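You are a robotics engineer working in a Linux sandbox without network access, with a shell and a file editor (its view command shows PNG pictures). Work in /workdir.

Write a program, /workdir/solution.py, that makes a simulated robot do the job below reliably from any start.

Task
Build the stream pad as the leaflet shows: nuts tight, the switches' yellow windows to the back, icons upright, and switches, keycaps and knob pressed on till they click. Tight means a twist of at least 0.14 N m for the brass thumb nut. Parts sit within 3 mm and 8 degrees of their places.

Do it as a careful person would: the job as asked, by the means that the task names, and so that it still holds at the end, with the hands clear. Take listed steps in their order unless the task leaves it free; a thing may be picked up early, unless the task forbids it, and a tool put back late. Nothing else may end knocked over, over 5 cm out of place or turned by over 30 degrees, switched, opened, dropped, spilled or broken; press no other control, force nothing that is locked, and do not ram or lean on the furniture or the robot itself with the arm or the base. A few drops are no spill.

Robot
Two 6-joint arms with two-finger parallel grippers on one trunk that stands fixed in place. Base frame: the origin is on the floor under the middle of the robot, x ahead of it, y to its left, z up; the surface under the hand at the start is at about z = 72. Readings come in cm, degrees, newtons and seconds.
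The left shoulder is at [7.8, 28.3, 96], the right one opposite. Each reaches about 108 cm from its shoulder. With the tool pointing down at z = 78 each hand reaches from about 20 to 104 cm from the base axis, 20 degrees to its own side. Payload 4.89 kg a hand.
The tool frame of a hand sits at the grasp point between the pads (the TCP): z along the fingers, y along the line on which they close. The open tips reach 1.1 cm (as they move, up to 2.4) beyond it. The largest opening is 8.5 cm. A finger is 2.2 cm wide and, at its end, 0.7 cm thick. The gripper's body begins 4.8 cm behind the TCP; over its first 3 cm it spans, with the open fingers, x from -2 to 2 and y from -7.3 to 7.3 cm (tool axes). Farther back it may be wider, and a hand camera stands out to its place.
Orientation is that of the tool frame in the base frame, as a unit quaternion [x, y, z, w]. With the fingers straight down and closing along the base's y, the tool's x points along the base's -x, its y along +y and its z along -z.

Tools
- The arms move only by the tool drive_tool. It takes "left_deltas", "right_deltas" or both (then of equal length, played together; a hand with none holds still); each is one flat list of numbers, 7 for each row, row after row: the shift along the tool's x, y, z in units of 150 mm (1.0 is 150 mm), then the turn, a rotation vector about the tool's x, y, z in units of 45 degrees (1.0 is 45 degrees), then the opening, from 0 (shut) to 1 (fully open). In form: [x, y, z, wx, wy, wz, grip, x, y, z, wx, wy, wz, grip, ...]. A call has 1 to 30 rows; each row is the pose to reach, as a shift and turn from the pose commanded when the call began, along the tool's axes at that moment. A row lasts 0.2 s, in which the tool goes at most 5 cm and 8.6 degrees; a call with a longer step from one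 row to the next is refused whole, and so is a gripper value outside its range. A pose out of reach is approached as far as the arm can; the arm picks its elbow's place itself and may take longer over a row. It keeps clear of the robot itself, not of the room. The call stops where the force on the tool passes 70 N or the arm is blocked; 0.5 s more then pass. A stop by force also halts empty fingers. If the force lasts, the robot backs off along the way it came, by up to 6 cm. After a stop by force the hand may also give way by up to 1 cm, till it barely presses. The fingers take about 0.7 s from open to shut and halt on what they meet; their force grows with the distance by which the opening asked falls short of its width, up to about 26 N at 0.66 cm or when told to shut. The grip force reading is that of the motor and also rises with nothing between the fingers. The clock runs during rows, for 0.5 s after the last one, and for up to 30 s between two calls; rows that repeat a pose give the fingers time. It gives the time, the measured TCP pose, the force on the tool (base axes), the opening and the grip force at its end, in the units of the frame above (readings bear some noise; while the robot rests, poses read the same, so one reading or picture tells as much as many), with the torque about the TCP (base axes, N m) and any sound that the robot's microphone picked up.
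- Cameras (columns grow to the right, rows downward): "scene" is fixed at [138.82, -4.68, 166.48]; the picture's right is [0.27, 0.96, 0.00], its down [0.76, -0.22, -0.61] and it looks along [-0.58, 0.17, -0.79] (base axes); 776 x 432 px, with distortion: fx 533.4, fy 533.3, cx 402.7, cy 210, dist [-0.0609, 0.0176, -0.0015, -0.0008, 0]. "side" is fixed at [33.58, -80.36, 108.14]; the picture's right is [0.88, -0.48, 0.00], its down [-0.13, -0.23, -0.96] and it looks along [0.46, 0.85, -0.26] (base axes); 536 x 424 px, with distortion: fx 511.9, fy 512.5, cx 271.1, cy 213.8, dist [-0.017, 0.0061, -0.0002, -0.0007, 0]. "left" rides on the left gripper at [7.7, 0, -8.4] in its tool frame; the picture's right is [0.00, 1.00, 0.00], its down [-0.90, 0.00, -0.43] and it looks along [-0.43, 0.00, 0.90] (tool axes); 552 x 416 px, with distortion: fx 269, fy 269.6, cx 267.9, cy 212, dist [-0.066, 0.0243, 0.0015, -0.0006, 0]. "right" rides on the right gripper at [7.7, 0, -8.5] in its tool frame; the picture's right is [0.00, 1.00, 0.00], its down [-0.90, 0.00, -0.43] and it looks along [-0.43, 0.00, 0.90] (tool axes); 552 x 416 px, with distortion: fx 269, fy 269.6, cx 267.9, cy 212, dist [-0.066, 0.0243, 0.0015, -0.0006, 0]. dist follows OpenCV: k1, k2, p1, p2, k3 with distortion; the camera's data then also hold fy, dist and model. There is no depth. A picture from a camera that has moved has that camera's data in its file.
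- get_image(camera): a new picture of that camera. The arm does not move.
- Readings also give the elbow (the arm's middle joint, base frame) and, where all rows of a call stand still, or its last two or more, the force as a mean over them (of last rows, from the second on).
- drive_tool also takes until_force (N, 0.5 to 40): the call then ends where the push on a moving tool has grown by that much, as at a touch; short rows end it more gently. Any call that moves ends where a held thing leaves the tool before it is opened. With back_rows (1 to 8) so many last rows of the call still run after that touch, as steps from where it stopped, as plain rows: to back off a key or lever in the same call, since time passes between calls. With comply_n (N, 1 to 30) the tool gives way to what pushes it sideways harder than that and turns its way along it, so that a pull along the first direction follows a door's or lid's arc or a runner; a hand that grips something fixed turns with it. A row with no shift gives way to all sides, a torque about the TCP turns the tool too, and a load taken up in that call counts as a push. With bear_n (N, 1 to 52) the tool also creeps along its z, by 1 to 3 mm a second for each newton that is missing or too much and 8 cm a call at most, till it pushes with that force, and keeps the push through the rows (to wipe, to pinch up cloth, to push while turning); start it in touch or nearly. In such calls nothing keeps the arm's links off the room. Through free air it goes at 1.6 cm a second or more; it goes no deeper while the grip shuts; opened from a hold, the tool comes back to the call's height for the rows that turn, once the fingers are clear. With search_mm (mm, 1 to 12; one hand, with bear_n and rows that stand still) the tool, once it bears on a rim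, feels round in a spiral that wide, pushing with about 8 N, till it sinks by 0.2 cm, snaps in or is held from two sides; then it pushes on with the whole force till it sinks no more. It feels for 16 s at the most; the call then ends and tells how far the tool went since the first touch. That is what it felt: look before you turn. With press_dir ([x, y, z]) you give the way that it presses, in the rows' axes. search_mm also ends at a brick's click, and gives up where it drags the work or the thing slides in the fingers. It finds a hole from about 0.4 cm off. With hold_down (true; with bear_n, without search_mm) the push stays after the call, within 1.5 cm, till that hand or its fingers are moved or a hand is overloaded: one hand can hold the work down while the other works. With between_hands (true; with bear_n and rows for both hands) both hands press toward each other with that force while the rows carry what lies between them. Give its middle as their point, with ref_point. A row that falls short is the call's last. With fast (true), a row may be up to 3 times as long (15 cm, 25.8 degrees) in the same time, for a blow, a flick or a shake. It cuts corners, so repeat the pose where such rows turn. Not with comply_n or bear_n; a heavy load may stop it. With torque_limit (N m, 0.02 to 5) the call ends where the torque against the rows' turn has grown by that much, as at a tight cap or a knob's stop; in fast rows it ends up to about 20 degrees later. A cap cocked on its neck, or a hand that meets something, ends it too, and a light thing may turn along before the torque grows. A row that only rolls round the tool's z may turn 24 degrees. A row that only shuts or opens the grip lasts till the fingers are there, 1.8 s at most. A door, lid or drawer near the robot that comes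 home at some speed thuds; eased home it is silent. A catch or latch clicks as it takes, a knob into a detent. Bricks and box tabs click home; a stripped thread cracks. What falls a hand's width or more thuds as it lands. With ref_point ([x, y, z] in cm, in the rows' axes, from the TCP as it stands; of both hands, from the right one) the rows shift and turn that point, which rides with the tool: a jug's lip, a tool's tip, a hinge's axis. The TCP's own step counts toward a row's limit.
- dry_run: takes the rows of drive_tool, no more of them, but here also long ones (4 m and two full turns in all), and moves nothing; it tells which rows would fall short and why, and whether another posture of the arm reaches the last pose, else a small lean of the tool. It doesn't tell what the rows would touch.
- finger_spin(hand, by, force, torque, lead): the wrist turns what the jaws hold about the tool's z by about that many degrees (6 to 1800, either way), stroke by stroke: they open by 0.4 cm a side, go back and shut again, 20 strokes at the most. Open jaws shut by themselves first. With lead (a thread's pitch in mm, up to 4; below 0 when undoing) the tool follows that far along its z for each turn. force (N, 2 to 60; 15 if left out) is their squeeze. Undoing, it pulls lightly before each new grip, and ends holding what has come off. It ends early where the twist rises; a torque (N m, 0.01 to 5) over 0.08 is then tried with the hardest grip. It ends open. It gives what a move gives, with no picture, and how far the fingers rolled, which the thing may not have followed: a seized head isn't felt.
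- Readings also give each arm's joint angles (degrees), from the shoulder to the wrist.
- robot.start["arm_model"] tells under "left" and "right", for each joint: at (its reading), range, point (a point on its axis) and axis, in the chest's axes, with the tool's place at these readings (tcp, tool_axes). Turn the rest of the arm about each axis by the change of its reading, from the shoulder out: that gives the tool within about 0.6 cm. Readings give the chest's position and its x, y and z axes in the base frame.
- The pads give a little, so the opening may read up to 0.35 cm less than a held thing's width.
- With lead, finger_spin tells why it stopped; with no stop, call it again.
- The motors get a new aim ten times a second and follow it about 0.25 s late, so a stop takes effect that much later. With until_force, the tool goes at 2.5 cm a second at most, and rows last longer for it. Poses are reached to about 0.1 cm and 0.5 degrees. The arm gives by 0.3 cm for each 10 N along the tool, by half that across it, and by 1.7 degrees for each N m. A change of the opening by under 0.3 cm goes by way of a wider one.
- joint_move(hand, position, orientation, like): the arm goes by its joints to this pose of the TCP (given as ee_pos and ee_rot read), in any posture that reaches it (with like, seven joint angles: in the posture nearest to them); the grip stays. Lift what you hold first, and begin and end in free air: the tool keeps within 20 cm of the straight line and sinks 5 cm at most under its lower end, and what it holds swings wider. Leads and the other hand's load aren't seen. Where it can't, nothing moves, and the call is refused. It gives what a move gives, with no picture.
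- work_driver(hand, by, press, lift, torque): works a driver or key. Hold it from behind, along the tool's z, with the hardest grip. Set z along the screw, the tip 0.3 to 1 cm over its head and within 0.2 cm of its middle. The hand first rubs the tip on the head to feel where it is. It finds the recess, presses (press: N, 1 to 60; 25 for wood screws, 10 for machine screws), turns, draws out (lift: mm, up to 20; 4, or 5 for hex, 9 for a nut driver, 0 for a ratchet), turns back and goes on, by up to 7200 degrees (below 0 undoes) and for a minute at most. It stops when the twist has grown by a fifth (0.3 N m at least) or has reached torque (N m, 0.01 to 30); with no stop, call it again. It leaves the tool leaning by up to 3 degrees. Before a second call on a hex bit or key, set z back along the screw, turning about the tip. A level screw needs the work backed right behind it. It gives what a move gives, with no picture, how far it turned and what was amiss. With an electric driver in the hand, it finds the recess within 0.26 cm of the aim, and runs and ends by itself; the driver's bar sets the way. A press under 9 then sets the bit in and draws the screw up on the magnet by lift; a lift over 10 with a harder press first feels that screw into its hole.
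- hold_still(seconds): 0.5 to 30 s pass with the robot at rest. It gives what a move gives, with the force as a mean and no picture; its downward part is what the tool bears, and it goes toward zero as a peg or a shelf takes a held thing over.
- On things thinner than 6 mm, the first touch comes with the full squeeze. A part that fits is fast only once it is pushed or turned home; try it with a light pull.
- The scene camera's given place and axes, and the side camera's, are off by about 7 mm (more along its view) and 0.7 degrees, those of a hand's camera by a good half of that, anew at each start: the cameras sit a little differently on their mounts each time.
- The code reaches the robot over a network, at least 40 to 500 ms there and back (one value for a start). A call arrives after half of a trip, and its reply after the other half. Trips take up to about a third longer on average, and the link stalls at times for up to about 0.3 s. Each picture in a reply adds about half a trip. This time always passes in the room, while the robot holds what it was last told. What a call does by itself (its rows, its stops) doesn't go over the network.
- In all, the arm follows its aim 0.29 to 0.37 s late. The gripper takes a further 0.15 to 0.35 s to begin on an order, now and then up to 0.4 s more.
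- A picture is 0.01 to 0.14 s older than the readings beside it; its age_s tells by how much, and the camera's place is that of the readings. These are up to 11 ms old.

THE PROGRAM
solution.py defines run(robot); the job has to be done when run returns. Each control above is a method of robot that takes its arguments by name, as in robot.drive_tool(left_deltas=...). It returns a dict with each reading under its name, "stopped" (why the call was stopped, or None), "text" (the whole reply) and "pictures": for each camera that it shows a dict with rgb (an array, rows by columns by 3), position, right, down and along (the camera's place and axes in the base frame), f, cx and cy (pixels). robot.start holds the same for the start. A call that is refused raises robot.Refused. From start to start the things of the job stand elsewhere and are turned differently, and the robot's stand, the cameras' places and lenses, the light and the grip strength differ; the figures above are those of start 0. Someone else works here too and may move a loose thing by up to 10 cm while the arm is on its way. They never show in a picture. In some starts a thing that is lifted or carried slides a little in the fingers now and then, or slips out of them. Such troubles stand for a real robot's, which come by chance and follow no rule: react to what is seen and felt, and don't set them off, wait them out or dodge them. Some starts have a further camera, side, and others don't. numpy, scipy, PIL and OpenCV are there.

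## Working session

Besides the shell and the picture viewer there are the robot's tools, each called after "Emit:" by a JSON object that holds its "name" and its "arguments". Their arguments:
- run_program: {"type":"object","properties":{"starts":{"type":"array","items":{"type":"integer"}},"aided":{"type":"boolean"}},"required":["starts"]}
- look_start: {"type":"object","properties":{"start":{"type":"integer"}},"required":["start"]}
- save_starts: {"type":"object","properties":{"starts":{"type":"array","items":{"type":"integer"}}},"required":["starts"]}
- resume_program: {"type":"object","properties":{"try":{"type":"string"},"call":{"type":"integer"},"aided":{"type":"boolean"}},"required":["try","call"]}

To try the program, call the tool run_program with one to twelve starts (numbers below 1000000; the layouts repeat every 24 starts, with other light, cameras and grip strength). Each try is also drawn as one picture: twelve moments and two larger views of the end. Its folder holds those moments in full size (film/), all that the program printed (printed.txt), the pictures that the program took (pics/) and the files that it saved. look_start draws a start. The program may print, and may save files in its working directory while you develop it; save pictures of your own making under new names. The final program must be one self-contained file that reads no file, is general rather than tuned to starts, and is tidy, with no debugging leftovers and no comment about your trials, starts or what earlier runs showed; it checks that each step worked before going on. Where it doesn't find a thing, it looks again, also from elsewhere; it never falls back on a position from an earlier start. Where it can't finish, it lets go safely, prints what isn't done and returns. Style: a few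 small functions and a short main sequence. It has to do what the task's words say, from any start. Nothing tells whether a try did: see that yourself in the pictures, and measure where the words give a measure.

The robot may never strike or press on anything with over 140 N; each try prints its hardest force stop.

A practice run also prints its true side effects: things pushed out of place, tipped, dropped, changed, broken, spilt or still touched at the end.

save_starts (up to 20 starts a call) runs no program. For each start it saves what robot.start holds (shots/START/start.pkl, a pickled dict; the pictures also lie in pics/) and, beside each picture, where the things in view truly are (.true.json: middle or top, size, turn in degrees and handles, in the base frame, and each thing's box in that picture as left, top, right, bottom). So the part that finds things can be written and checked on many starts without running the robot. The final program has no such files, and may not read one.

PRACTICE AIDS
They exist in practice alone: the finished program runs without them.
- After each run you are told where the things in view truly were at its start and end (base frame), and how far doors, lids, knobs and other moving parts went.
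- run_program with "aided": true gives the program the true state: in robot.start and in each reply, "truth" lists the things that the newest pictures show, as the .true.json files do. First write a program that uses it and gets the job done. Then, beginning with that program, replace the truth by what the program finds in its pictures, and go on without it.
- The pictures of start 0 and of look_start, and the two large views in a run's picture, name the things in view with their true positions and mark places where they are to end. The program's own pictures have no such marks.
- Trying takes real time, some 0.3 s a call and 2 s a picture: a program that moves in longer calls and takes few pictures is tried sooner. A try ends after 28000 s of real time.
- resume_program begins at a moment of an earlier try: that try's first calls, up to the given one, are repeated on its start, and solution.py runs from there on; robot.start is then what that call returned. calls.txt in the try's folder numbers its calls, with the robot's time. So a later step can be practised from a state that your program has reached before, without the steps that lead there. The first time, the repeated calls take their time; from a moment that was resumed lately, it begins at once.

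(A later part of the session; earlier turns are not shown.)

```bash
cd /workdir; for d in runs/034*; do echo "== $d"; grep -a '! ' $d/log.txt | sed -n '/DROPPED/,$p' | grep -a '^!\|bear_n' | grep -av 'height\|checkpoint' | cut -c1-125 | head -42; done
```

```text
== runs/034_start100
! DROPPED 0 5.2 20
! TROUBLE deliberate [76.89  6.88 78.36] 
! locate 0.93 [76.15  6.91 74.04] [-0.13 22.22  0.23]
! hemmed? 4.932007130790916 0.48010819162459833 0.1458466767762019 0.47924292288575443
87 ! l t129 {'bear_n': 5, 'press_dir': [0.42261826174069944, -0.0, 0.90630778703665]} [81.02  6.94 75.55] F [-4.2  0.3  5.2] 
! locate 0.09 [81.39  6.9  73.03] [0.   0.   0.18]
! searched 0.99 [76.87  6.89 73.87] [-0.06 18.99  0.27]
! locate 0.96 [76.87  6.91 73.87] [-0.06 18.99  0.24]
! hemmed? 5.647953639245038 0.4776541098988277 0.1204709133603501 -1.7339517274896876
110 ! l t166 {'bear_n': 5, 'press_dir': [0.42261826174069944, -0.0, 0.90630778703665]} [81.03  6.99 75.55] F [-3.9 -0.9  3.3]
! locate 0.08 [81.4   6.89 73.03] [0.  0.  0.1]
! searched 0.99 [76.87  6.9  73.82] [-0.08 18.76  0.27]
! locate 0.9 [76.89  6.9  73.82] [-0.08 18.76  0.26]
! take layer [0.59 0.   1.1 ] 7 [ 0.    0.5  -0.87]
! TROUBLE the fingers met something on the way down [77.    6.84 78.01] 
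! locate 0.89 [76.88  6.92 73.82] [-0.07 18.76  0.24]
! hemmed? 5.657847866256991 0.480424809701119 0.08242116800074939 -2.1095299135317926
146 ! l t218 {'bear_n': 5, 'press_dir': [0.42261826174069944, -0.0, 0.90630778703665]} [80.98  7.05 75.57] F [-1.7  0.4  3.4]
! locate 0.07 [81.43  6.89 73.03] [ 0.   0.  -0.2]
! searched 0.99 [76.92  6.89 73.81] [-0.15 18.49  0.25]
! locate 0.81 [76.9   6.91 73.81] [-0.15 18.49  0.21]
! hemmed? 5.684282645239446 0.47235332046916856 0.08120994947486793 -2.286117985940484
169 ! l t256 {'bear_n': 5, 'press_dir': [0.42261826174069944, -0.0, 0.90630778703665]} [80.95  6.93 75.57] F [-4.5  0.   5.3]
! locate 0.08 [81.46  6.88 73.03] [ 0.   0.  -0.2]
! searched 0.99 [76.91  6.9  73.84] [-0.15 18.61  0.25]
! locate 0.92 [76.93  6.92 73.84] [-0.15 18.61  0.24]
! take layer [0.59 0.   1.1 ] 7 [ 0.    0.5  -0.87]
! TROUBLE the fingers met something on the way down [77.05  6.89 78.1 ] 
! locate 0.96 [76.92  6.91 73.84] [-0.15 18.61  0.23]
! hemmed? 5.704826323457891 0.4716822957076032 0.1081754057969988 -2.044792645660129
204 ! l t308 {'bear_n': 5, 'press_dir': [0.42261826174069944, -0.0, 0.90630778703665]} [80.92  7.08 75.54] F [-4.4 -1.1  5.1]
! locate 0.08 [81.47  6.88 73.03] [ 0.    0.   -0.27]
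! searched 0.99 [76.92  6.9  73.81] [-0.16 18.53  0.24]
! locate 0.93 [76.94  6.93 73.81] [-0.16 18.53  0.23]
! hemmed? 5.716677898521419 0.4968659666947198 0.07659574334984143 -2.290305369768964
227 ! l t344 {'bear_n': 5, 'press_dir': [0.42261826174069944, -0.0, 0.90630778703665]} [80.91  7.02 75.53] F [-4.9 -1.   6.5]
! locate 0.06 [81.48  6.86 73.03] [ 0.    0.   -0.31]
! searched 0.99 [76.93  6.88 73.82] [-0.01 18.53  0.28]
! locate 0.88 [76.93  6.89 73.82] [-0.01 18.53  0.26]
! take layer [-0.44  0.    1.21] 7 [-0.   -0.64 -0.77]
! TROUBLE the fingers met something on the way down [77.1   7.29 78.01] 
! locate 0.88 [76.94  6.89 73.82] [-0.01 18.53  0.25]
== runs/034_start101
! DROPPED 1 4.0 10
! TROUBLE deliberate [75.23 -2.61 78.51] 
! locate 0.19 [74.94 -2.76 74.16] [0.   0.   0.12]
! searched 0.62 [74.91 -2.77 74.71] [-0.27 33.2   0.12]
! locate 0.64 [75.   -2.79 74.65] [-0.14 35.43  0.11]
! hemmed? 3.8351751139908346 0.5835607202444268 0.24595659237687073 -0.6801617330797056
136 ! l t224 {'bear_n': 5, 'press_dir': [0.42261826174069955, -0.0, 0.9063077870366503]} [81.08 -2.9  75.54] F [-2.3  0.6  2.
! locate 0.07 [81.38 -2.79 73.16] [0.   0.   0.27]
! searched 0.66 [77.41 -2.79 73.98] [-0.15 17.31  0.11]
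! locate 0.66 [77.39 -2.78 73.98] [-0.14 17.31  0.06]
! hemmed? 6.2251871397162954 0.5964652204098501 0.34719179262113187 -2.954746754718604
159 ! l t268 {'bear_n': 5, 'press_dir': [0.42261826174069944, -0.0, 0.90630778703665]} [80.95 -2.96 75.74] F [-4.4 -0.5  6.1]
! locate 0.71 [79.13 -2.84 73.16] [ 0.    0.   -0.07]
! take layer [-0.7   0.    1.51] 6.1 [-0.   -0.64 -0.77]
! TROUBLE the fingers met something on the way down [79.13 -2.42 77.75] 
! locate 0.72 [79.13 -2.84 73.16] [ 0.    0.   -0.07]
! hemmed? 7.961669961709496 0.5369877137243284 0.3299999999999983 2.1815660294514894
183 ! l t310 {'bear_n': 5, 'press_dir': [0.42261826174069944, -0.0, 0.90630778703665]} [80.7  -2.89 75.83] F [-6.5  0.1  7.7]
! locate 0.72 [81.05 -2.84 73.16] [ 0.   0.  -0.2]
! hemmed? 9.884606681908702 0.534126062313662 0.3299999999999983 2.793979075895328
! take layer [ 0.84 -0.    2.79] 7 [-0.   -0.64 -0.77]
! locate 0.76 [75.65 24.6  74.16] [ 0.    0.   -0.07]
! locate 0.55 [71.18 -3.39 74.43] [ 0.  0. -0.]
! take layer [0.   0.   1.36] 7 [ 0.  0. -1.]
! in hand 0.76 [ 0.02  0.02 -0.01] [ 0.04 -0.   -0.02]
236 ! l t405 {'bear_n': 10, 'search_mm': 3} [70.94 -3.25 76.59] F [ 9.4 -4.9  6.5] w 5.39  the left tool went since the first
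! Traceback (most recent call last):
! wall 761 cpu 34
== runs/034_start102
! DROPPED 1 -3.5 25
! TROUBLE deliberate [72.09  2.03 78.43] 
! locate 0.71 [72.89  1.98 74.83] [ -0.03 -11.83  -0.58]
! hemmed? 3.257213901840952 0.4929295808964429 1.4360973420903775 -0.0011092883718559765
! hemmed? 3.257213901840952 0.4929295808964429 1.4360973420903775 -0.0011092883718559765
! take layer [0.  0.  0.8] 7 [ 0.  0. -1.]
! TROUBLE the grip missed [72.82  1.99 79.27] 
! locate 0.72 [71.95  1.98 74.48] [  0.1  -29.89  -0.3 ]
! hemmed? 4.201914107350961 0.48898867383666644 0.29080702545023485 0.5875745876926943
137 ! l t189 {'bear_n': 5, 'press_dir': [-0.4226182617406994, -0.0, 0.9063077870366499]} [66.32  2.01 75.55] F [2.  0.5 1.8] 
! locate 0.71 [69.95  2.   73.97] [ -0.04 -18.48   0.04]
! hemmed? 6.204774089651772 0.4950148991869293 0.27696943084033876 -2.4545222330673706
148 ! l t210 {'bear_n': 5, 'press_dir': [-0.42261826174069944, -0.0, 0.90630778703665]} [66.67  2.07 75.71] F [ 5.4 -0.3  6.6
! locate 0.69 [68.36  2.06 73.17] [0.   0.   0.46]
! take layer [ 0.84 -0.    2.79] 6.1 [-0.   -0.64 -0.77]
! TROUBLE the fingers met something on the way down [68.35  4.42 77.76] 
! locate 0.72 [68.38  2.07 73.17] [0.   0.   0.48]
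! hemmed? 7.775506723243926 0.5566878963273199 0.3299999999999983 2.1359876092679757
172 ! l t245 {'bear_n': 5, 'press_dir': [-0.42261826174069944, -0.0, 0.90630778703665]} [66.6   2.14 75.8 ] F [5.3 0.5 6.3] w
! locate 0.71 [66.09  2.06 73.17] [ 0.    0.   -0.53]
! hemmed? 10.06333965365081 0.5405163918064015 0.3299999999999983 2.8715027746266686
! take layer [-0.7   0.    1.51] 7 [-0.   -0.64 -0.77]
! locate 0.61 [80.87 29.3  74.17] [0.   0.   0.26]
! locate 0.51 [76.13  1.47 74.44] [ 0.   0.  -0.2]
! take layer [0.   0.   1.36] 7 [ 0.  0. -1.]
! in hand 0.7 [ 0.03 -0.    0.01] [-0.12  0.   -0.04]
217 ! l t306 {'bear_n': 10, 'search_mm': 3} [76.25  1.52 76.61] F [-0.6 -0.2  2. ] w 5.4 STOP the left tool went since the fi
! locate 0.48 [76.13  1.48 74.93] [0.   0.   0.35]
! ===== plate
! wall 612 cpu 23
== runs/034_start103
! DROPPED 2 -4.2 15
! TROUBLE deliberate [66.57 -2.88 78.87] 
! locate 0.96 [67.09 -2.89 74.29] [ -0.05 -29.79  -0.14]
! hemmed? 4.094552873684264 0.5422559683729787 0.11547038499074347 0.5828696154307467
154 ! l t207 {'bear_n': 5, 'press_dir': [-0.42261826174069944, -0.0, 0.90630778703665]} [61.53 -3.   75.54] F [5.3 1.1 4.4] w
! locate 0.09 [61.13 -2.93 72.99] [0.   0.   0.07]
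! searched 0.99 [65.52 -2.89 73.82] [ -0.14 -18.67  -0.07]
! locate 0.97 [65.55 -2.9  73.82] [ -0.15 -18.67  -0.08]
! hemmed? 5.638184922345666 0.5313413344573135 0.1194030492342506 -4.262963962325084
177 ! l t244 {'bear_n': 5, 'press_dir': [-0.42261826174069944, -0.0, 0.90630778703665]} [61.43 -2.99 75.7 ] F [2.9 0.4 3.4] w
! locate 0.95 [63.79 -2.85 72.99] [ 0.    0.   -0.22]
! take layer [0.88 0.   1.6 ] 6.1 [ 0.    0.5  -0.87]
! TROUBLE the fingers met something on the way down [63.76 -2.86 77.84] 
! locate 0.91 [63.79 -2.86 72.99] [ 0.    0.   -0.22]
! hemmed? 7.393992101616395 0.5608929863221116 0.15000000000000568 0.9324556728861604
200 ! l t277 {'bear_n': 5, 'press_dir': [-0.42261826174069944, -0.0, 0.90630778703665]} [61.48 -2.97 75.56] F [1.4 0.3 2.2] w
! locate 0.86 [62.41 -2.86 72.99] [ 0.    0.   -0.11]
! hemmed? 8.774943060981396 0.5581864170177424 0.15000000000000568 2.871502774626697
211 ! l t296 {'bear_n': 5, 'press_dir': [-0.42261826174069944, -0.0, 0.90630778703665]} [61.66 -2.95 75.7 ] F [4.2 0.8 5.4] w
! locate 0.9 [61.25 -2.86 72.99] [ 0.    0.   -0.39]
! take layer [0.88 0.   1.6 ] 7 [ 0.    0.5  -0.87]
! TROUBLE it slipped out of the fingers [74.59 12.31 81.02] 
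! locate 0.93 [74.66 10.7  74.15] [-8.16  0.39  7.4 ]
! hemmed? 3.4542895862131697 14.138260096834307 1.2685170726306012 3.2
! hemmed? 3.4542895862131697 14.138260096834307 1.2685170726306012 3.2
! take layer [0.  0.  1.5] 7 [ 0.  0. -1.]
! TROUBLE it slipped out of the fingers [84.53 24.48 78.14] 
! locate 0.09 [84.34 24.99 73.99] [0.   0.   0.84]
! searched 0.98 [81.21 20.04 73.92] [-6.9   0.65  0.84]
! locate 0.95 [81.24 20.04 73.92] [-6.9   0.65  0.74]
! hemmed? 10.022569875545688 23.4860102679468 1.0527951198783967 2.9148461719920022
! hemmed? 10.022569875545688 23.4860102679468 1.0527951198783967 2.9148461719920022
! take layer [0.   0.   1.51] 7 [ 0.  0. -1.]
! TROUBLE the grip missed [81.27 20.16 78.37] 
! locate 0.95 [81.35 20.04 73.92] [-6.9   0.66  0.52]
! hemmed? 10.13937277057631 23.484679168383163 1.0527951198783967 2.914846171991974
! hemmed? 10.13937277057631 23.484679168383163 1.0527951198783967 2.914846171991974
! take layer [ 2.   -0.    1.51] 7 [ 0.  0. -1.]
! Traceback (most recent call last):
! wall 761 cpu 38
== runs/034_start104
! DROPPED 2 4.4 15
! TROUBLE deliberate [75.93  6.95 78.94] 
! locate 0.85 [75.69  7.08 74.62] [ 0.01 14.64  0.2 ]
! hemmed? 4.515363216903642 0.5732653265513774 1.084300394528185 -1.31731612423045
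! hemmed? 4.515363216903642 0.5732653265513774 1.084300394528185 -1.31731612423045
! take layer [0.   0.   0.98] 7 [ 0.  0. -1.]
! TROUBLE the grip missed [75.79  7.04 79.19] 
! locate 0.95 [77.79  6.93 73.51] [ 3.63 -0.14  1.14]
! hemmed? 6.616826968469135 0.4402106499447525 0.644706238413093 -2.3341567022147527
218 ! l t339 {'bear_n': 5, 'press_dir': [0.4226182617406994, -0.0, 0.9063077870366499]} [80.97  6.86 75.69] F [-1.6 -0.1  3.3
! locate 0.11 [81.13  7.04 73.  ] [ 0.    0.   -1.74]
! searched 0.98 [81.43  6.67 73.05] [  0.     0.   -18.35]
! locate 0.91 [81.44  6.66 73.05] [  0.     0.   -18.37]
! hemmed? 10.267889343944413 0.1879887407610029 0.20000000000000284 2.9715027746266913
! take layer [-0.81  0.    1.64] 7 [-0.   -0.64 -0.77]
! TROUBLE the fingers met something on the way down [81.4   7.16 77.77] 
! locate 0.93 [81.45  6.67 73.05] [  0.     0.   -18.38]
! hemmed? 10.274833299105717 0.19837513275181923 0.20000000000000284 2.9715027746266913
! hemmed? 10.274833299105717 0.19837513275181923 0.20000000000000284 2.9715027746266913
! take layer [-2.34  0.    0.36] 7 [-0.   -0.64 -0.77]
! TROUBLE the grip missed [80.93  5.16 78.22] 
! locate 0.88 [81.78  6.51 73.05] [  0.     0.   -17.08]
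! hemmed? 10.605036403447574 0.043520287921129636 0.20000000000000284 2.9715027746266913
! hemmed? 10.605036403447574 0.043520287921129636 0.20000000000000284 2.9715027746266913
! take layer [ 0.72 -0.    2.93] 7 [-0.   -0.64 -0.77]
! Traceback (most recent call last):
! wall 760 cpu 31
== runs/034_start105
== runs/034_start106
! DROPPED 2 -2.5 25
! TROUBLE deliberate [73.05  6.92 80.06] 
! locate 0.94 [72.96  6.94 74.84] [  0.48 -27.35  -0.97]
! hemmed? 3.2572728157319117 0.48902408726395696 0.7229753424325764 3.1670068066229136
152 ! l t220 {'bear_n': 5, 'press_dir': [-0.4226182617406994, -0.0, 0.9063077870366499]} [66.52  6.84 75.55] F [5.3 0.  5.3] 
! locate 0.07 [66.89  6.76 73.03] [0. 0. 1.]
! searched 0.97 [71.97  7.11 74.26] [ -0.16 -28.07   0.88]
! locate 0.95 [71.97  6.99 74.26] [ -0.15 -28.07   0.96]
! hemmed? 4.245335153558849 0.5611598872650797 0.11536338550395442 0.8523112793543477
176 ! l t264 {'bear_n': 5, 'press_dir': [-0.42261826174069944, -0.0, 0.90630778703665]} [66.43  6.89 75.56] F [ 3.1 -0.5  4.2
! locate 0.27 [67.17  7.   73.09] [-0.64 -9.78  0.72]
! searched 0.99 [70.21  7.05 73.83] [ -0.05 -17.73   0.93]
! locate 0.92 [70.22  6.98 73.83] [ -0.04 -17.73   1.01]
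! take layer [0.59 0.   1.11] 6.1 [ 0.    0.5  -0.87]
! TROUBLE the fingers met something on the way down [70.16  6.95 78.03] 
! locate 0.96 [70.21  6.98 73.83] [ -0.05 -17.73   0.93]
! hemmed? 6.0067498538572455 0.5748101646463226 0.13325979407551358 -3.5809522028195877
211 ! l t320 {'bear_n': 5, 'press_dir': [-0.42261826174069944, -0.0, 0.90630778703665]} [66.42  6.79 75.71] F [ 3.3 -0.5  5.3
! locate 0.94 [68.99  7.   73.03] [0.   0.   1.23]
! hemmed? 7.22305464734438 0.6132404284226463 0.15000000000000568 0.19094524604003849
222 ! l t341 {'bear_n': 5, 'press_dir': [-0.4226182617406994, -0.0, 0.9063077870366499]} [66.5   6.94 75.55] F [4.2 0.2 5.3] 
! locate 0.95 [68.    6.95 73.03] [0.   0.   1.79]
! take layer [ 0.72 -0.    2.93] 7 [-0.   -0.64 -0.77]
! TROUBLE the fingers met something on the way down [67.9   9.3  77.79] 
! locate 0.95 [67.99  6.9  73.03] [0.   0.   1.78]
! hemmed? 8.225910248347887 0.5359919805066308 0.15000000000000568 2.871502774626697
245 ! l t377 {'bear_n': 5, 'press_dir': [-0.42261826174069944, -0.0, 0.90630778703665]} [66.51  6.94 75.56] F [3.8 0.4 3.9] w
! Traceback (most recent call last):
! wall 768 cpu 36
== runs/034_start107
! DROPPED 0 2.5 25
! TROUBLE deliberate [79.43  7.06 79.56] 
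! locate 0.84 [80.89  6.73 74.03] [-0.13 24.2  -0.24]
! hemmed? 4.732881874733923 0.30871539281428473 0.08952312304455745 0.9995182810120242
85 ! l t152 {'bear_n': 5, 'press_dir': [0.4226182617406994, -0.0, 0.9063077870366499]} [85.82  6.75 75.56] F [-4.7 -0.3  5.8]
! locate 0.09 [86.16  6.71 73.  ] [ 0.    0.   -0.41]
! searched 0.94 [81.63  6.73 73.85] [-0.02 19.78 -0.15]
! locate 0.96 [81.64  6.72 73.85] [-0.01 19.78 -0.2 ]
! hemmed? 5.481016423814965 0.3018635045205026 0.09394175148177908 -1.615816477648883
108 ! l t194 {'bear_n': 5, 'press_dir': [0.42261826174069944, -0.0, 0.90630778703665]} [85.79  6.71 75.55] F [-6.3 -0.1  8.5]
! locate 0.09 [85.96  6.68 73.  ] [ 0.    0.   -0.79]
! searched 0.86 [82.23  6.71 73.82] [ 0.07 17.82 -0.13]
! locate 0.93 [82.23  6.7  73.82] [ 0.07 17.82 -0.14]
! take layer [-0.44  0.    1.21] 7 [-0.   -0.64 -0.77]
! TROUBLE the fingers met something on the way down [82.28  7.05 78.15] 
! locate 0.9 [82.23  6.69 73.82] [ 0.06 17.82 -0.12]
! hemmed? 6.0762446198785875 0.27631070439964756 0.15741160545482558 -2.4933487459184445
144 ! l t254 {'bear_n': 5, 'press_dir': [0.4226182617406994, -0.0, 0.9063077870366499]} [85.7   6.77 75.55] F [-5.  -0.3  6.8
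! locate 0.1 [85.76  6.67 73.  ] [ 0.    0.   -1.49]
! searched 0.87 [82.35  6.68 73.75] [ 0.03 16.97 -0.15]
! locate 0.95 [82.34  6.68 73.75] [ 0.03 16.97 -0.16]
! hemmed? 6.18296471520101 0.26568573790802935 0.12023620643581978 -3.1416735483704823
167 ! l t297 {'bear_n': 5, 'press_dir': [0.42261826174069944, -0.0, 0.90630778703665]} [85.9   6.79 75.55] F [-3.  -1.1  4.4]
! locate 0.11 [85.85  6.71 73.  ] [0.   0.   0.06]
! searched 0.89 [82.36  6.7  73.75] [ 0.12 16.9  -0.14]
! locate 0.98 [82.35  6.67 73.75] [ 0.12 16.9  -0.13]
! take layer [ 1.09 -0.    2.49] 7 [-0.   -0.64 -0.77]
! TROUBLE the fingers met something on the way down [82.58  9.08 77.92] 
! locate 0.98 [82.35  6.7  73.75] [ 0.12 16.9  -0.14]
! hemmed? 6.194480726328893 0.2781547494245777 0.12765616644060174 -3.1374507620762753
203 ! l t355 {'bear_n': 5, 'press_dir': [0.42261826174069944, -0.0, 0.90630778703665]} [85.9   6.74 75.54] F [-6.8  0.1  8.1]
! locate 0.1 [85.85  6.69 73.  ] [0.   0.   0.02]
! searched 0.88 [82.36  6.7  73.75] [-0.05 16.92 -0.2 ]
! locate 0.98 [82.35  6.7  73.75] [-0.05 16.92 -0.2 ]
! hemmed? 6.193879364296776 0.280381475128145 0.13182982528410037 -3.103900425469993
226 ! l t398 {'bear_n': 5, 'press_dir': [0.42261826174069944, -0.0, 0.90630778703665]} [85.77  6.59 75.54] F [-3.5  0.1  3.5]
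! locate 0.2 [85.75  6.71 73.  ] [0.   0.   0.46]
! searched 0.59 [82.55  6.68 73.04] [0.   0.   0.11]
! locate 0.57 [82.57  6.69 73.04] [ 0.    0.   -0.03]
! take layer [ 2.26 -0.    4.21] 6.1 [-0.   -0.64 -0.77]
! TROUBLE the fingers met something on the way down [82.54 11.22 77.74] 
! locate 0.6 [82.56  6.71 73.04] [0.   0.   0.02]
== runs/034_start96
! DROPPED 0 3.8 15
! TROUBLE deliberate [80.31  1.97 78.38] 
! locate 0.95 [79.72  1.97 74.59] [-0.12  0.11 -1.55]
! hemmed? 3.444966189503849 0.5250844037078565 1.723924916174795 2.89855090772287
! hemmed? 3.444966189503849 0.5250844037078565 1.723924916174795 2.89855090772287
! take layer [0.   0.   1.52] 7 [ 0.  0. -1.]
! TROUBLE the grip missed [79.69  1.94 79.04] 
! locate 0.81 [80.6   1.87 74.23] [ 0.09 26.61 -0.79]
! hemmed? 4.329952177463859 0.4412558783436785 0.15911641610146887 1.046018138178704
104 ! l t150 {'bear_n': 5, 'press_dir': [0.42261826174069944, -0.0, 0.90630778703665]} [85.94  1.77 75.54] F [-6.4  0.1  7.1]
! locate 0.88 [82.05  1.91 73.84] [ 0.18 18.53 -0.72]
! hemmed? 5.783092398620227 0.5032936259834557 0.11257140413043487 -2.3021451534338038
115 ! l t173 {'bear_n': 5, 'press_dir': [0.42261826174069955, -0.0, 0.9063077870366503]} [85.93  1.86 75.55] F [-6.5  0.7  7.
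! locate 0.77 [82.12  1.89 73.78] [ 0.05 17.8  -0.74]
! take layer [ 1.09 -0.    2.49] 7 [-0.   -0.64 -0.77]
! TROUBLE the fingers met something on the way down [82.28  4.23 77.91] 
! locate 0.84 [82.12  1.84 73.78] [ 0.07 17.8  -0.85]
! hemmed? 5.854006109738079 0.42966923851804456 0.08477094544002739 -2.9408909516808475
138 ! l t210 {'bear_n': 5, 'press_dir': [0.4226182617406994, -0.0, 0.9063077870366499]} [85.97  1.69 75.53] F [-4.  -0.8  5.5
! locate 0.1 [86.73  1.83 73.03] [ 0.    0.   -1.03]
! searched 0.8 [82.15  1.89 73.8 ] [ 0.27 19.17 -0.74]
! locate 0.81 [82.18  1.83 73.8 ] [ 0.26 19.17 -0.67]
! hemmed? 5.908290463353631 0.41893235990664063 0.05148742202797507 -2.2607773930383583
161 ! l t252 {'bear_n': 5, 'press_dir': [0.42261826174069944, -0.0, 0.90630778703665]} [85.88  1.76 75.56] F [-4.   0.7  5.5]
! locate 0.09 [86.74  1.79 73.03] [ 0.    0.   -1.67]
! searched 0.86 [82.2   1.88 73.83] [ 0.15 17.97 -0.75]
! locate 0.93 [82.17  1.83 73.83] [ 0.16 17.97 -0.79]
! take layer [-0.44  0.    1.21] 7 [-0.   -0.64 -0.77]
! TROUBLE the fingers met something on the way down [82.37  2.19 78.07] 
! locate 0.94 [82.19  1.84 73.83] [ 0.15 17.97 -0.77]
! hemmed? 5.914975901190986 0.42945755732206914 0.127432266581053 -2.5727337937076182
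196 ! l t307 {'bear_n': 5, 'press_dir': [0.42261826174069944, -0.0, 0.90630778703665]} [85.93  1.74 75.53] F [-3.3  0.8  5.9]
! locate 0.09 [86.76  1.81 73.03] [ 0.    0.   -0.98]
! searched 0.96 [82.19  1.85 73.77] [ 0.03 17.64 -0.74]
! locate 0.86 [82.19  1.82 73.77] [ 0.04 17.64 -0.84]
! hemmed? 5.916107520924674 0.41464801236529686 0.08870980677167495 -3.024389475076111
220 ! l t348 {'bear_n': 5, 'press_dir': [0.42261826174069944, -0.0, 0.90630778703665]} [85.9   1.81 75.56] F [-3.9  0.2  4.2]
! locate 0.1 [86.83  1.81 73.03] [ 0.    0.   -0.96]
! searched 0.93 [82.26  1.86 73.78] [ 0.23 17.81 -0.74]
! locate 0.84 [82.26  1.83 73.78] [ 0.23 17.81 -0.76]
! take layer [-1.98  0.   -0.08] 7 [-0.   -0.64 -0.77]
! TROUBLE the fingers met something on the way down [82.32  0.31 77.99] 
== runs/034_start97
! DROPPED 0 -4.2 15
! TROUBLE deliberate [71.47 11.92 78.45] 
! locate 0.81 [72.09 12.02 74.53] [-0.09 -0.81  1.21]
! hemmed? 4.1514627859545925 0.5884374319494019 1.6503907987202382 2.75233459551348
! hemmed? 4.1514627859545925 0.5884374319494019 1.6503907987202382 2.75233459551348
! take layer [0.   0.   1.49] 7 [ 0.  0. -1.]
! TROUBLE the grip missed [72.   11.81 78.96] 
! locate 0.91 [71.51 12.01 74.53] [-0.09 -0.81  1.31]
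! hemmed? 4.729403192628155 0.5803186843321394 1.6503907987202382 2.7523345955136223
! hemmed? 4.729403192628155 0.5803186843321394 1.6503907987202382 2.7523345955136223
! take layer [ 2.   -0.    1.49] 7 [ 0.  0. -1.]
! TROUBLE the grip missed [71.56 14.02 79.04] 
! locate 0.83 [70.52 12.04 74.54] [ 0.08 -0.71 -2.47]
! hemmed? 5.715116145684586 0.6222849588641245 1.6700173441105477 2.7917868707294873
! hemmed? 5.715116145684586 0.6222849588641245 1.6700173441105477 2.7917868707294873
! take layer [0.   0.   1.49] 7 [ 0.  0. -1.]
! TROUBLE the grip missed [70.67 11.96 79.05] 
! locate 0.94 [69.18 12.05 73.95] [-7.27 -0.14 -3.78]
! hemmed? 7.0547901587423345 0.6452950684970226 1.0953324869651055 1.935589508780305
! hemmed? 7.0547901587423345 0.6452950684970226 1.0953324869651055 1.935589508780305
! take layer [-5.5   0.    1.51] 6.1 [ 0.  0. -1.]
! locate 0.86 [71.4  39.26 73.98] [0.   0.   0.47]
! locate 0.53 [76.26 11.46 74.44] [0.   0.   0.43]
! take layer [0.   0.   1.53] 7 [ 0.  0. -1.]
! in hand 0.88 [0.   0.   0.09] [0.2 0.  0. ]
! locate 0.78 [76.3  11.39 74.6 ] [0.   0.   0.51]
! ===== foam
! ===== plate
! wall 527 cpu 26
== runs/034_start98
== runs/034_start99
! DROPPED 0 -1.0 30
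! TROUBLE deliberate [79.41 -2.9  79.59] 
! locate 0.13 [80.15 -2.64 74.  ] [ 0.    0.   -0.09]
! searched 0.94 [76.8  -2.83 74.13] [ -0.12 -26.15  -0.22]
! locate 0.87 [76.83 -2.82 74.13] [ -0.13 -26.15  -0.25]
! hemmed? 4.4273373196732475 0.5692815499359881 0.07829860664813282 0.8611437900160526
! TROUBLE left hand: out of reach [77.62 -2.54 80.25] 
! locate 0.83 [76.8  -2.84 74.13] [ -0.13 -26.15  -0.24]
! hemmed? 4.454411267180646 0.5513677018521821 0.07829860664813282 0.8611437900160526
! TROUBLE left hand: out of reach [77.67 -2.5  80.29] 
! locate 0.84 [76.8  -2.83 74.13] [ -0.13 -26.15  -0.25]
! hemmed? 4.449559684662554 0.5649198628345325 0.07829860664813282 0.8611437900160526
! TROUBLE left hand: out of reach [77.67 -2.52 80.35] 
! locate 0.86 [76.8  -2.84 74.13] [ -0.13 -26.15  -0.26]
! hemmed? 4.450447169512388 0.5550112919580016 0.07829860664813282 0.8611437900160526
! TROUBLE left hand: out of reach [77.61 -2.49 80.41] 
! locate 0.96 [76.79 -2.82 74.2 ] [ -0.05 -26.6   -0.27]
! hemmed? 4.4649305219834075 0.5706086460390482 0.13432534693362186 1.1271586376475342
! TROUBLE left hand: out of reach [77.67 -2.52 80.44] 
! locate 0.95 [76.8  -2.83 74.2 ] [ -0.05 -26.6   -0.24]
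! hemmed? 4.456015217457711 0.5631889447893693 0.13432534693362186 1.1271586376475342
! TROUBLE left hand: out of reach [77.66 -2.44 80.44] 
! locate 0.92 [76.79 -2.84 74.2 ] [ -0.04 -26.6   -0.22]
! hemmed? 4.4595019732424905 0.554966523482896 0.13432534693362186 1.1271586376475342
! TROUBLE left hand: out of reach [77.66 -2.47 80.39] 
! locate 0.95 [76.8  -2.83 74.2 ] [ -0.05 -26.6   -0.25]
! hemmed? 4.452102739005766 0.5626282928390508 0.13432534693362186 1.1271586376475342
! TROUBLE left hand: out of reach [77.64 -2.55 80.42] 
! locate 0.96 [76.8  -2.84 74.2 ] [ -0.05 -26.6   -0.26]
! hemmed? 4.454695669914975 0.5571993654250965 0.13432534693362186 1.1271586376475342
! TROUBLE left hand: out of reach [77.62 -2.61 80.43] 
! locate 0.94 [76.8  -2.84 74.2 ] [ -0.05 -26.6   -0.24]
! hemmed? 4.458167376410031 0.5548135024384296 0.13432534693362186 1.1271586376475342
! TROUBLE left hand: out of reach [77.67 -2.49 80.4 ] 
! locate 0.93 [76.8  -2.83 74.2 ] [ -0.05 -26.6   -0.23]
! hemmed? 4.455542005662961 0.5598779062958387 0.13432534693362186 1.1271586376475342
! TROUBLE left hand: out of reach [77.61 -2.55 80.38] 
! locate 0.95 [76.79 -2.82 74.2 ] [ -0.05 -26.6   -0.25]
! hemmed? 4.463979811889805 0.5767792256214652 0.13432534693362186 1.1271586376475342
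! TROUBLE left hand: out of reach [77.62 -2.52 80.49] 
! locate 0.94 [76.79 -2.83 74.2 ] [ -0.05 -26.6   -0.26]
! hemmed? 4.466483345421716 0.5655092216176456 0.13432534693362186 1.1271586376475342
```

```bash
cd /workdir && ls runs | tail -3 && sed -n '/^def layer_grasps/,/^def lower_layer/p' src/j_steps.py && sed -n '/^def lay(/,/^def has_slid/p' src/j_steps.py; for s in 98 105; do echo == $s; grep -a '^!' runs/034_start$s/log.txt | cut -c1-130 | tail -42; done
```

```text
034_start97
034_start98
034_start99
def layer_grasps(bench, slab):
    """Yields the grasps across a layer that reach a little below its lower edge: worth, grasp and the layer's pose in it.

    The squeeze levels a layer that lies a little aslant; the tool rolls with one that lies more so.
    Where the lower edge lies on the board, the tool leans: only the corners of the fingertips can catch it there.
    """
    (place, axes), boxes = bench.poses[slab], bench.boxes(slab)
    slant = swing(axes[:, 0], axes[:, 0] * (1, 1, 0))
    levelled = turn(unit(slant) * min(np.linalg.norm(slant), 12)) @ axes
    below = slab.thickness + abs(axes[:, 0] @ levelled[:, 2]) * slab.half[0] + 0.3
    pitches = (-40, 30) if place[2] - abs(levelled[2, 0]) * slab.half[0] - below < bench.level + 0.1 else (0,)
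    for pitch, aside, opening in itertools.product(pitches, (0, 2, -2, 4, -4, 5.5, -5.5), (7, 6.1)):
        tool = tool_axes(90, pitch)
        corner = np.array([-1.1 * np.sign(tool[2, 0].round(3)), 0, tip_reach(5.4)])
        grasp = Grasp(bench.left, corner + tool.T @ (0, aside, below), tool.T, opening)
        gaps = [room(bench, grasp, (place + lift * Z, levelled), boxes, opening) for lift in (0.45, 0.1)]
        if bench.within_reach(bench.left, *grasp.tool_for(*bench.berth(slab))):
            yield np.minimum(gaps, 0.3) @ (4, 2) + 0.2 * opening - 0.15 * abs(aside), grasp, (place, levelled)


def is_hemmed_in(bench, slab):
    """Whether a layer leans on the pad or lies so close beside it that a finger has no room there."""
    (place, axes), (middle, pad_axes) = bench.poses[slab], bench.poses[CASE]
    across, along, _ = abs((place - middle) @ pad_axes)
    lower_edge = place[2] - abs(axes[2, 0]) * slab.half[0] - bench.level
    log("! hemmed?", across, along, lower_edge, best_of(layer_grasps(bench, slab))[0])
    return across < 9.2 and along < 11 and lower_edge < 0.9 and abs(axes[:, 0] @ pad_axes[:, 1]) < 0.6


def drag_clear(bench, slab):
    """Drag a layer away from the pad with the fingertips' corners, which catch in its holes if it has any."""
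    hand, (place, axes), (middle, pad_axes) = bench.left, bench.poses[slab], bench.poses[CASE]
    side = np.sign((place - middle) @ pad_axes[:, 0])
    away, hold = side * pad_axes[:, 0], place - side * KEYS[0][0] * axes[:, 0]
    tool = tool_axes(heading(axes), 25 * side)
    corner = tool @ (-1.1 * np.sign(tool[2, 0]), 0, tip_reach(1.7))
    hand.opening = 1.7
    bench.go(hand, hold - corner + 2.5 * Z, tool)
    hand.settle(hold - corner + 1.2 * Z, tool, 0.1)
    hand.feel(-2 * Z, 2, 0.12)
    shift = min(11 - (place - middle) @ away, 8) * away
    hand.drive(hand.line((hand.place, tool), (hand.place + shift, tool), 0.28), bear_n=5, press_dir=(-tool[2]).tolist())
    hand.rise(3)
    bench.poses[slab] = np.r_[(place + shift - away)[:2], bench.level + slab.thickness], turn(heading(axes) * Z)
    bench.locate(slab)


def take_layer(bench, slab):
    seen = bench.poses[slab]
    grasp, pose = bench.pick(list(layer_grasps(bench, slab)), seen[0], 7)
    log("! take layer", grasp.offset, grasp.opening, grasp.axes[2])
    pick_up(bench, grasp, pose, lambda view: refine([view], slab, seen, reaches=(2,))[0] > 0.15, (3.5, 5.8))
    del bench.poses[slab]
    grasp.hand.load = [(*grasp.offset + grasp.axes @ (x, y, 0), 0.4) for x in (-2.5, 0, 2.5) for y in range(-8, 9, 2)]
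    return grasp


def lower_layer(bench, slab, grasp):
def lay(bench, slab):
    """Put a layer on the pad and see that it lies flat there. One that has fallen goes back on its rails first."""
    bench.locate(slab)
    if not lies_at(bench.poses[slab], stacked(bench, slab)[0], 1.5):
        for _ in range(2):
            if is_hemmed_in(bench, slab):
                drag_clear(bench, slab)
        if not lies_at(bench.poses[slab], bench.berth(slab)[0], 3):
            carry_layer(bench, slab, to_pad=False)
        bench.locate(CASE)
        carry_layer(bench, slab, to_pad=True)
    if not lies_at(bench.poses[slab], stacked(bench, slab)[0], 1.5):
        raise Trouble("the layer doesn't lie flat on the pad")
    place, axes = bench.poses.pop(slab)
    bench.poses[CASE] = np.r_[place[:2], bench.poses[CASE][0][2]], turn(heading(axes) * Z)
    bench.layers.append(slab)


def has_slid(grasp, part, view):
== 98
! ===== finding
! board [80.62  1.44 72.81] [0.02 0.15 0.07] 0.0
! ===== circuit
! checkpoint 51
! locate 0.94 [71.61 29.45 73.99] [ 0.    0.   -0.47]
! hemmed? 4.665381490014839 28.02572949713548 1.1400000000000006 3.2
! hemmed? 4.665381490014839 28.02572949713548 1.1400000000000006 3.2
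! locate 0.55 [76.11  1.47 74.45] [ 0.    0.   -0.51]
! take layer [0.   0.   1.53] 7 [ 0.  0. -1.]
! TROUBLE left hand: out of reach [77.03  3.85 81.51] 
! locate 0.88 [76.23  3.79 75.73] [ 8.46 -0.92 -3.88]
! hemmed? 0.09416172580006386 2.3203238590723694 2.8489192298750936 3.2
! hemmed? 0.09416172580006386 2.3203238590723694 2.8489192298750936 3.2
! take layer [0.  0.  1.5] 7 [ 0.  0. -1.]
! locate 0.94 [71.66 29.39 73.99] [ 0.    0.   -0.17]
! locate 0.54 [76.08  1.49 74.45] [ 0.    0.   -0.47]
! take layer [0.   0.   1.53] 7 [ 0.  0. -1.]
! TROUBLE it slipped out of the fingers [76.06  7.88 80.82] 
! locate 0.06 [75.86  8.04 73.99] [ 0.    0.   -0.56]
! searched 0.97 [78.83 10.43 74.55] [-11.     3.42  30.53]
! locate 0.93 [78.83 10.43 74.55] [-11.     3.43  30.42]
! hemmed? 2.6698193410539455 8.96942833967941 1.4116620740966397 2.6
! hemmed? 2.6698193410539455 8.96942833967941 1.4116620740966397 2.6
! take layer [-4.    0.    1.24] 7 [ 0.  0. -1.]
! locate 0.94 [71.82 29.4  73.99] [ 0.    0.   -0.53]
! locate 0.56 [76.08  1.48 74.45] [ 0.    0.   -0.45]
! take layer [0.   0.   1.53] 7 [ 0.  0. -1.]
! in hand 0.84 [0.02 0.01 0.03] [ 0.11  0.   -0.38]
! height [-0.01 -0.01  0.3 ]
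! locate 0.82 [76.04  1.52 74.61] [ 0.    0.   -0.45]
! ===== foam
! checkpoint 191
! ===== plate
! checkpoint 191
! wall 517 cpu 23
== 105
! height [-0.23 -0.01  0.47]
! locate 0.65 [75.88  1.4  74.5 ] [ 0.    0.   -2.95]
! ===== foam
! checkpoint 97
! locate 0.46 [80.76 29.52 74.07] [ 0.    0.   -0.31]
! hemmed? 3.41980217493201 28.334084955413594 1.3299999999999983 3.2
! hemmed? 3.41980217493201 28.334084955413594 1.3299999999999983 3.2
! locate 0.47 [75.83  1.53 74.34] [ 0.    0.   -2.89]
! take layer [0.   0.   1.36] 7 [ 0.  0. -1.]
! in hand 0.73 [-0.   -0.    0.05] [-0.41  0.02 -0.04]
! height [ 0.03 -0.03  1.35]
! height [0.06 0.01 0.3 ]
! locate 0.49 [75.88  1.46 74.83] [ 0.    0.   -2.47]
! ===== plate
! checkpoint 137
! locate 0.63 [89.76 29.49 73.89] [ 0.    0.   -0.46]
! searched 0.96 [89.75 29.44 73.89] [ 0.3  -0.4  -0.23]
! locate 0.87 [89.75 29.43 73.89] [ 0.3  -0.4  -0.28]
! hemmed? 12.650635318362854 28.549816657378667 1.12652508415799 3.2
! hemmed? 12.650635318362854 28.549816657378667 1.12652508415799 3.2
! locate 0.51 [75.84  1.45 74.34] [ 0.    0.   -2.83]
! take layer [0.   0.   1.52] 7 [ 0.  0. -1.]
! TROUBLE left hand: out of reach [78.54  5.26 81.03] 
! locate 0.78 [80.46  5.54 74.06] [ 0.52 26.45 -2.98]
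! hemmed? 4.4044216709446715 4.315545477782679 0.1150314904469667 0.18622360160241003
! locate 0.21 [85.78  5.25 72.89] [ 0.    0.   -2.84]
! searched 0.97 [82.6   5.38 72.84] [ 0.1  -0.46 -2.64]
! locate 0.82 [82.56  5.38 72.84] [ 0.1  -0.46 -2.75]
! hemmed? 6.5181050537340655 4.255804294688823 0.07889934737715976 1.5114647105079724
! locate 0.83 [84.11  5.29 72.89] [ 0.    0.   -3.32]
! take layer [ 2.25 -0.    4.21] 7 [-0.   -0.64 -0.77]
! TROUBLE the fingers met something on the way down [84.34  9.6  77.64] 
! locate 0.84 [84.08  5.28 72.89] [ 0.    0.   -3.33]
! hemmed? 8.042193472250375 4.232481681768936 0.15000000000000568 2.193979075895328
! locate 0.76 [85.43  5.2  72.89] [ 0.    0.   -3.43]
! hemmed? 9.38775815173076 4.22586997508399 0.15000000000000568 2.793979075895328
! take layer [-0.81  0.    1.64] 7 [-0.   -0.64 -0.77]
! locate 0.93 [90.   29.46 73.89] [ 0.    0.   -0.05]
! locate 0.51 [75.88  1.52 74.34] [ 0.    0.   -2.79]
! take layer [0.   0.   1.54] 7 [ 0.  0. -1.]
! Traceback (most recent call last):
! wall 760 cpu 35
```

```bash
cd /workdir && ls src && wc -l src/*.py && grep -n "drag_clear\|is_hemmed_in" src/*.py
```

```text
a_base.py
b_view.py
c_hand.py
d_shapes.py
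e_fit.py
f_slabs.py
g_detect.py
h_bench.py
i_grasp.py
j_steps.py
k_main.py
   73 src/a_base.py
   67 src/b_view.py
  152 src/c_hand.py
  112 src/d_shapes.py
  142 src/e_fit.py
  170 src/f_slabs.py
   94 src/g_detect.py
  320 src/h_bench.py
  178 src/i_grasp.py
  299 src/j_steps.py
   76 src/k_main.py
 1683 total
src/j_steps.py:42:def is_hemmed_in(bench, slab):
src/j_steps.py:51:def drag_clear(bench, slab):
src/j_steps.py:130:            if is_hemmed_in(bench, slab):
src/j_steps.py:131:                drag_clear(bench, slab)
```

```bash
cd /workdir && cat src/g*.py | head -330
```

```text
# ---------------------------------------------------------------- finding the loose parts

def disc(image, radius):
    """The image's mean over a disc of so many pixels round each pixel."""
    kernel = np.float32(np.hypot(*np.meshgrid(ticks(radius, 1), ticks(radius, 1))) <= radius)
    return cv2.filter2D(np.float32(image), -1, kernel / kernel.sum())


def peaks(strength, least, window, step):
    """Yields the pixels that are the strongest of their window on a plan, and how far each is from its middle."""
    for pixel in np.argwhere((strength == cv2.dilate(strength, np.ones((window, window)))) & (strength > least)):
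        yield tuple(pixel), np.r_[(pixel - (np.array(strength.shape) - 1) / 2) * step, 0]


def newcomers(views, middle, step=0.12):
    """Yields the places round a point at which the paired views show a part-sized thing that wasn't there before."""
    middles = middle + np.outer((-0.9, 0.2, 1.3, 2.4), Z)
    changes = [np.mean([1 - like_before(*(plan_view([v], point, (11, 17), step) for v in (view, view.before)), 1)
                        for view in views], axis=0) for point in middles]
    strengths = np.array([cv2.GaussianBlur(disc(change ** 2, 0.8 / step), (0, 0), 2) for change in changes])
    for pixel, offset in peaks(strengths.max(0), 0.15, 31, step):
        log("! change", middles[strengths.argmax(0)[pixel]] + offset, round(strengths.max(0)[pixel], 2))
        yield middles[strengths.argmax(0)[pixel]] + offset


def blobs(view, level, step=0.16):
    """Yields the places of the part-sized spots that stand out in a view from above."""
    middle = np.r_[view.pose[0][:2], level]
    image = np.float32(plan_view([view], middle, (view.pose[0][2] - level) * np.array([1.0, 0.8]), step))
    ground = cv2.medianBlur(np.uint8(np.clip(image * 100, 0, 255)), 37) / np.float32(100)
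    apart = np.min([np.linalg.norm(tones(image) - tones(ground * shade), axis=-1) for shade in (0.72, 0.86, 1.0)], 0)
    apart = np.clip(apart - 1.2, 0, 1)
    strength = cv2.GaussianBlur(1.25 * disc(apart, 1.0 / step) - disc(apart, 2.0 / step), (0, 0), 2)
    for _, offset in peaks(strength, 0.2, 13, step):
        column, row = view.project(middle + offset)
        if abs(column - view.centre[0]) < 250 and 16 < row < CLEAR_ROWS:
            yield middle + offset


def likely_kinds(sight):
    """The kinds of part whose main colours fill the middle of a sight."""
    middle = sight.radius[::3, ::3] < 1.1
    colours, ground = sight.colours[::3, ::3][middle], sight.ground[::3, ::3][middle]
    share = {name: np.mean(likeness(colours, shades(name, sight.view)) > np.maximum(ground, 0.3)) for name in MATERIALS}
    share.update(nut=share["brass"], knob=share["black"], switch=share["black"] + share["white"] + 3 * share["stem"])
    return [kind for kind in SHAPES if share[kind] > 0.17]


def stands_out(views, ground):
    """Whether there is more than flat print at a point of the ground: a thing looks different from another side."""
    plans = [cv2.GaussianBlur(tones(plan_view([view], ground, (1.3, 1.3), 0.07)), (0, 0), 2) for view in views]
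    change = plans[0] - plans[-1]
    return len(views) < 2 or np.linalg.norm(change - np.median(change, axis=(0, 1)), axis=-1).mean() > 0.9


LEAST_SCORE = {"switch": 0.6, "knob": 1.2, "nut": 2.0, **dict.fromkeys(ICONS, 1.6)}


class Part:
    """A small part at the pose that was measured or is wanted for it."""

    def __init__(self, kind, place, axes, score=0.0):
        self.kind, self.shape, self.place, self.axes, self.score = kind, SHAPES[kind], place, axes, score

    @property
    def tilt(self):
        return angle_between(self.axes[:, 2], Z)

    @property
    def box(self):
        yaw = heading(self.axes)
        points = self.shape.points @ self.axes.T @ turn(yaw * Z)
        half_x, half_y, top = points.max(0)
        sizes = (half_x, half_y, 0) if self.shape.square else (0, 0, np.hypot(*points.T[:2]).max())
        return (*self.place[:2], yaw, *sizes, self.place[2] + top)

    def distance(self, place):
        return np.linalg.norm((self.place - place)[:2])

    def shows_in(self, view):
        score = Sight(view, self.place, shaded=True).score(self.shape, self.place[None], self.axes[None])[0]
        return score > LEAST_SCORE[self.kind] / 2 - 0.55


def recognise(views, middle, shifts=(X, Y, Z), strictness=1):
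    """The part that the views show near a point, if any. A switch's dark underside looks much like the knob."""
    sights = [Sight(view, middle) for view in views]
    kinds = sorted({kind for sight in sights for kind in likely_kinds(sight)})
    fits = [(kind, *fit_pose(sights, SHAPES[kind], middle, shifts)) for kind in kinds]
    parts = [Part(kind, place, axes, score) for kind, score, place, axes in fits
             if score > strictness * LEAST_SCORE[kind]]
    return max(parts, key=lambda part: part.score - 0.6 * (part.kind == "knob"), default=None)
```

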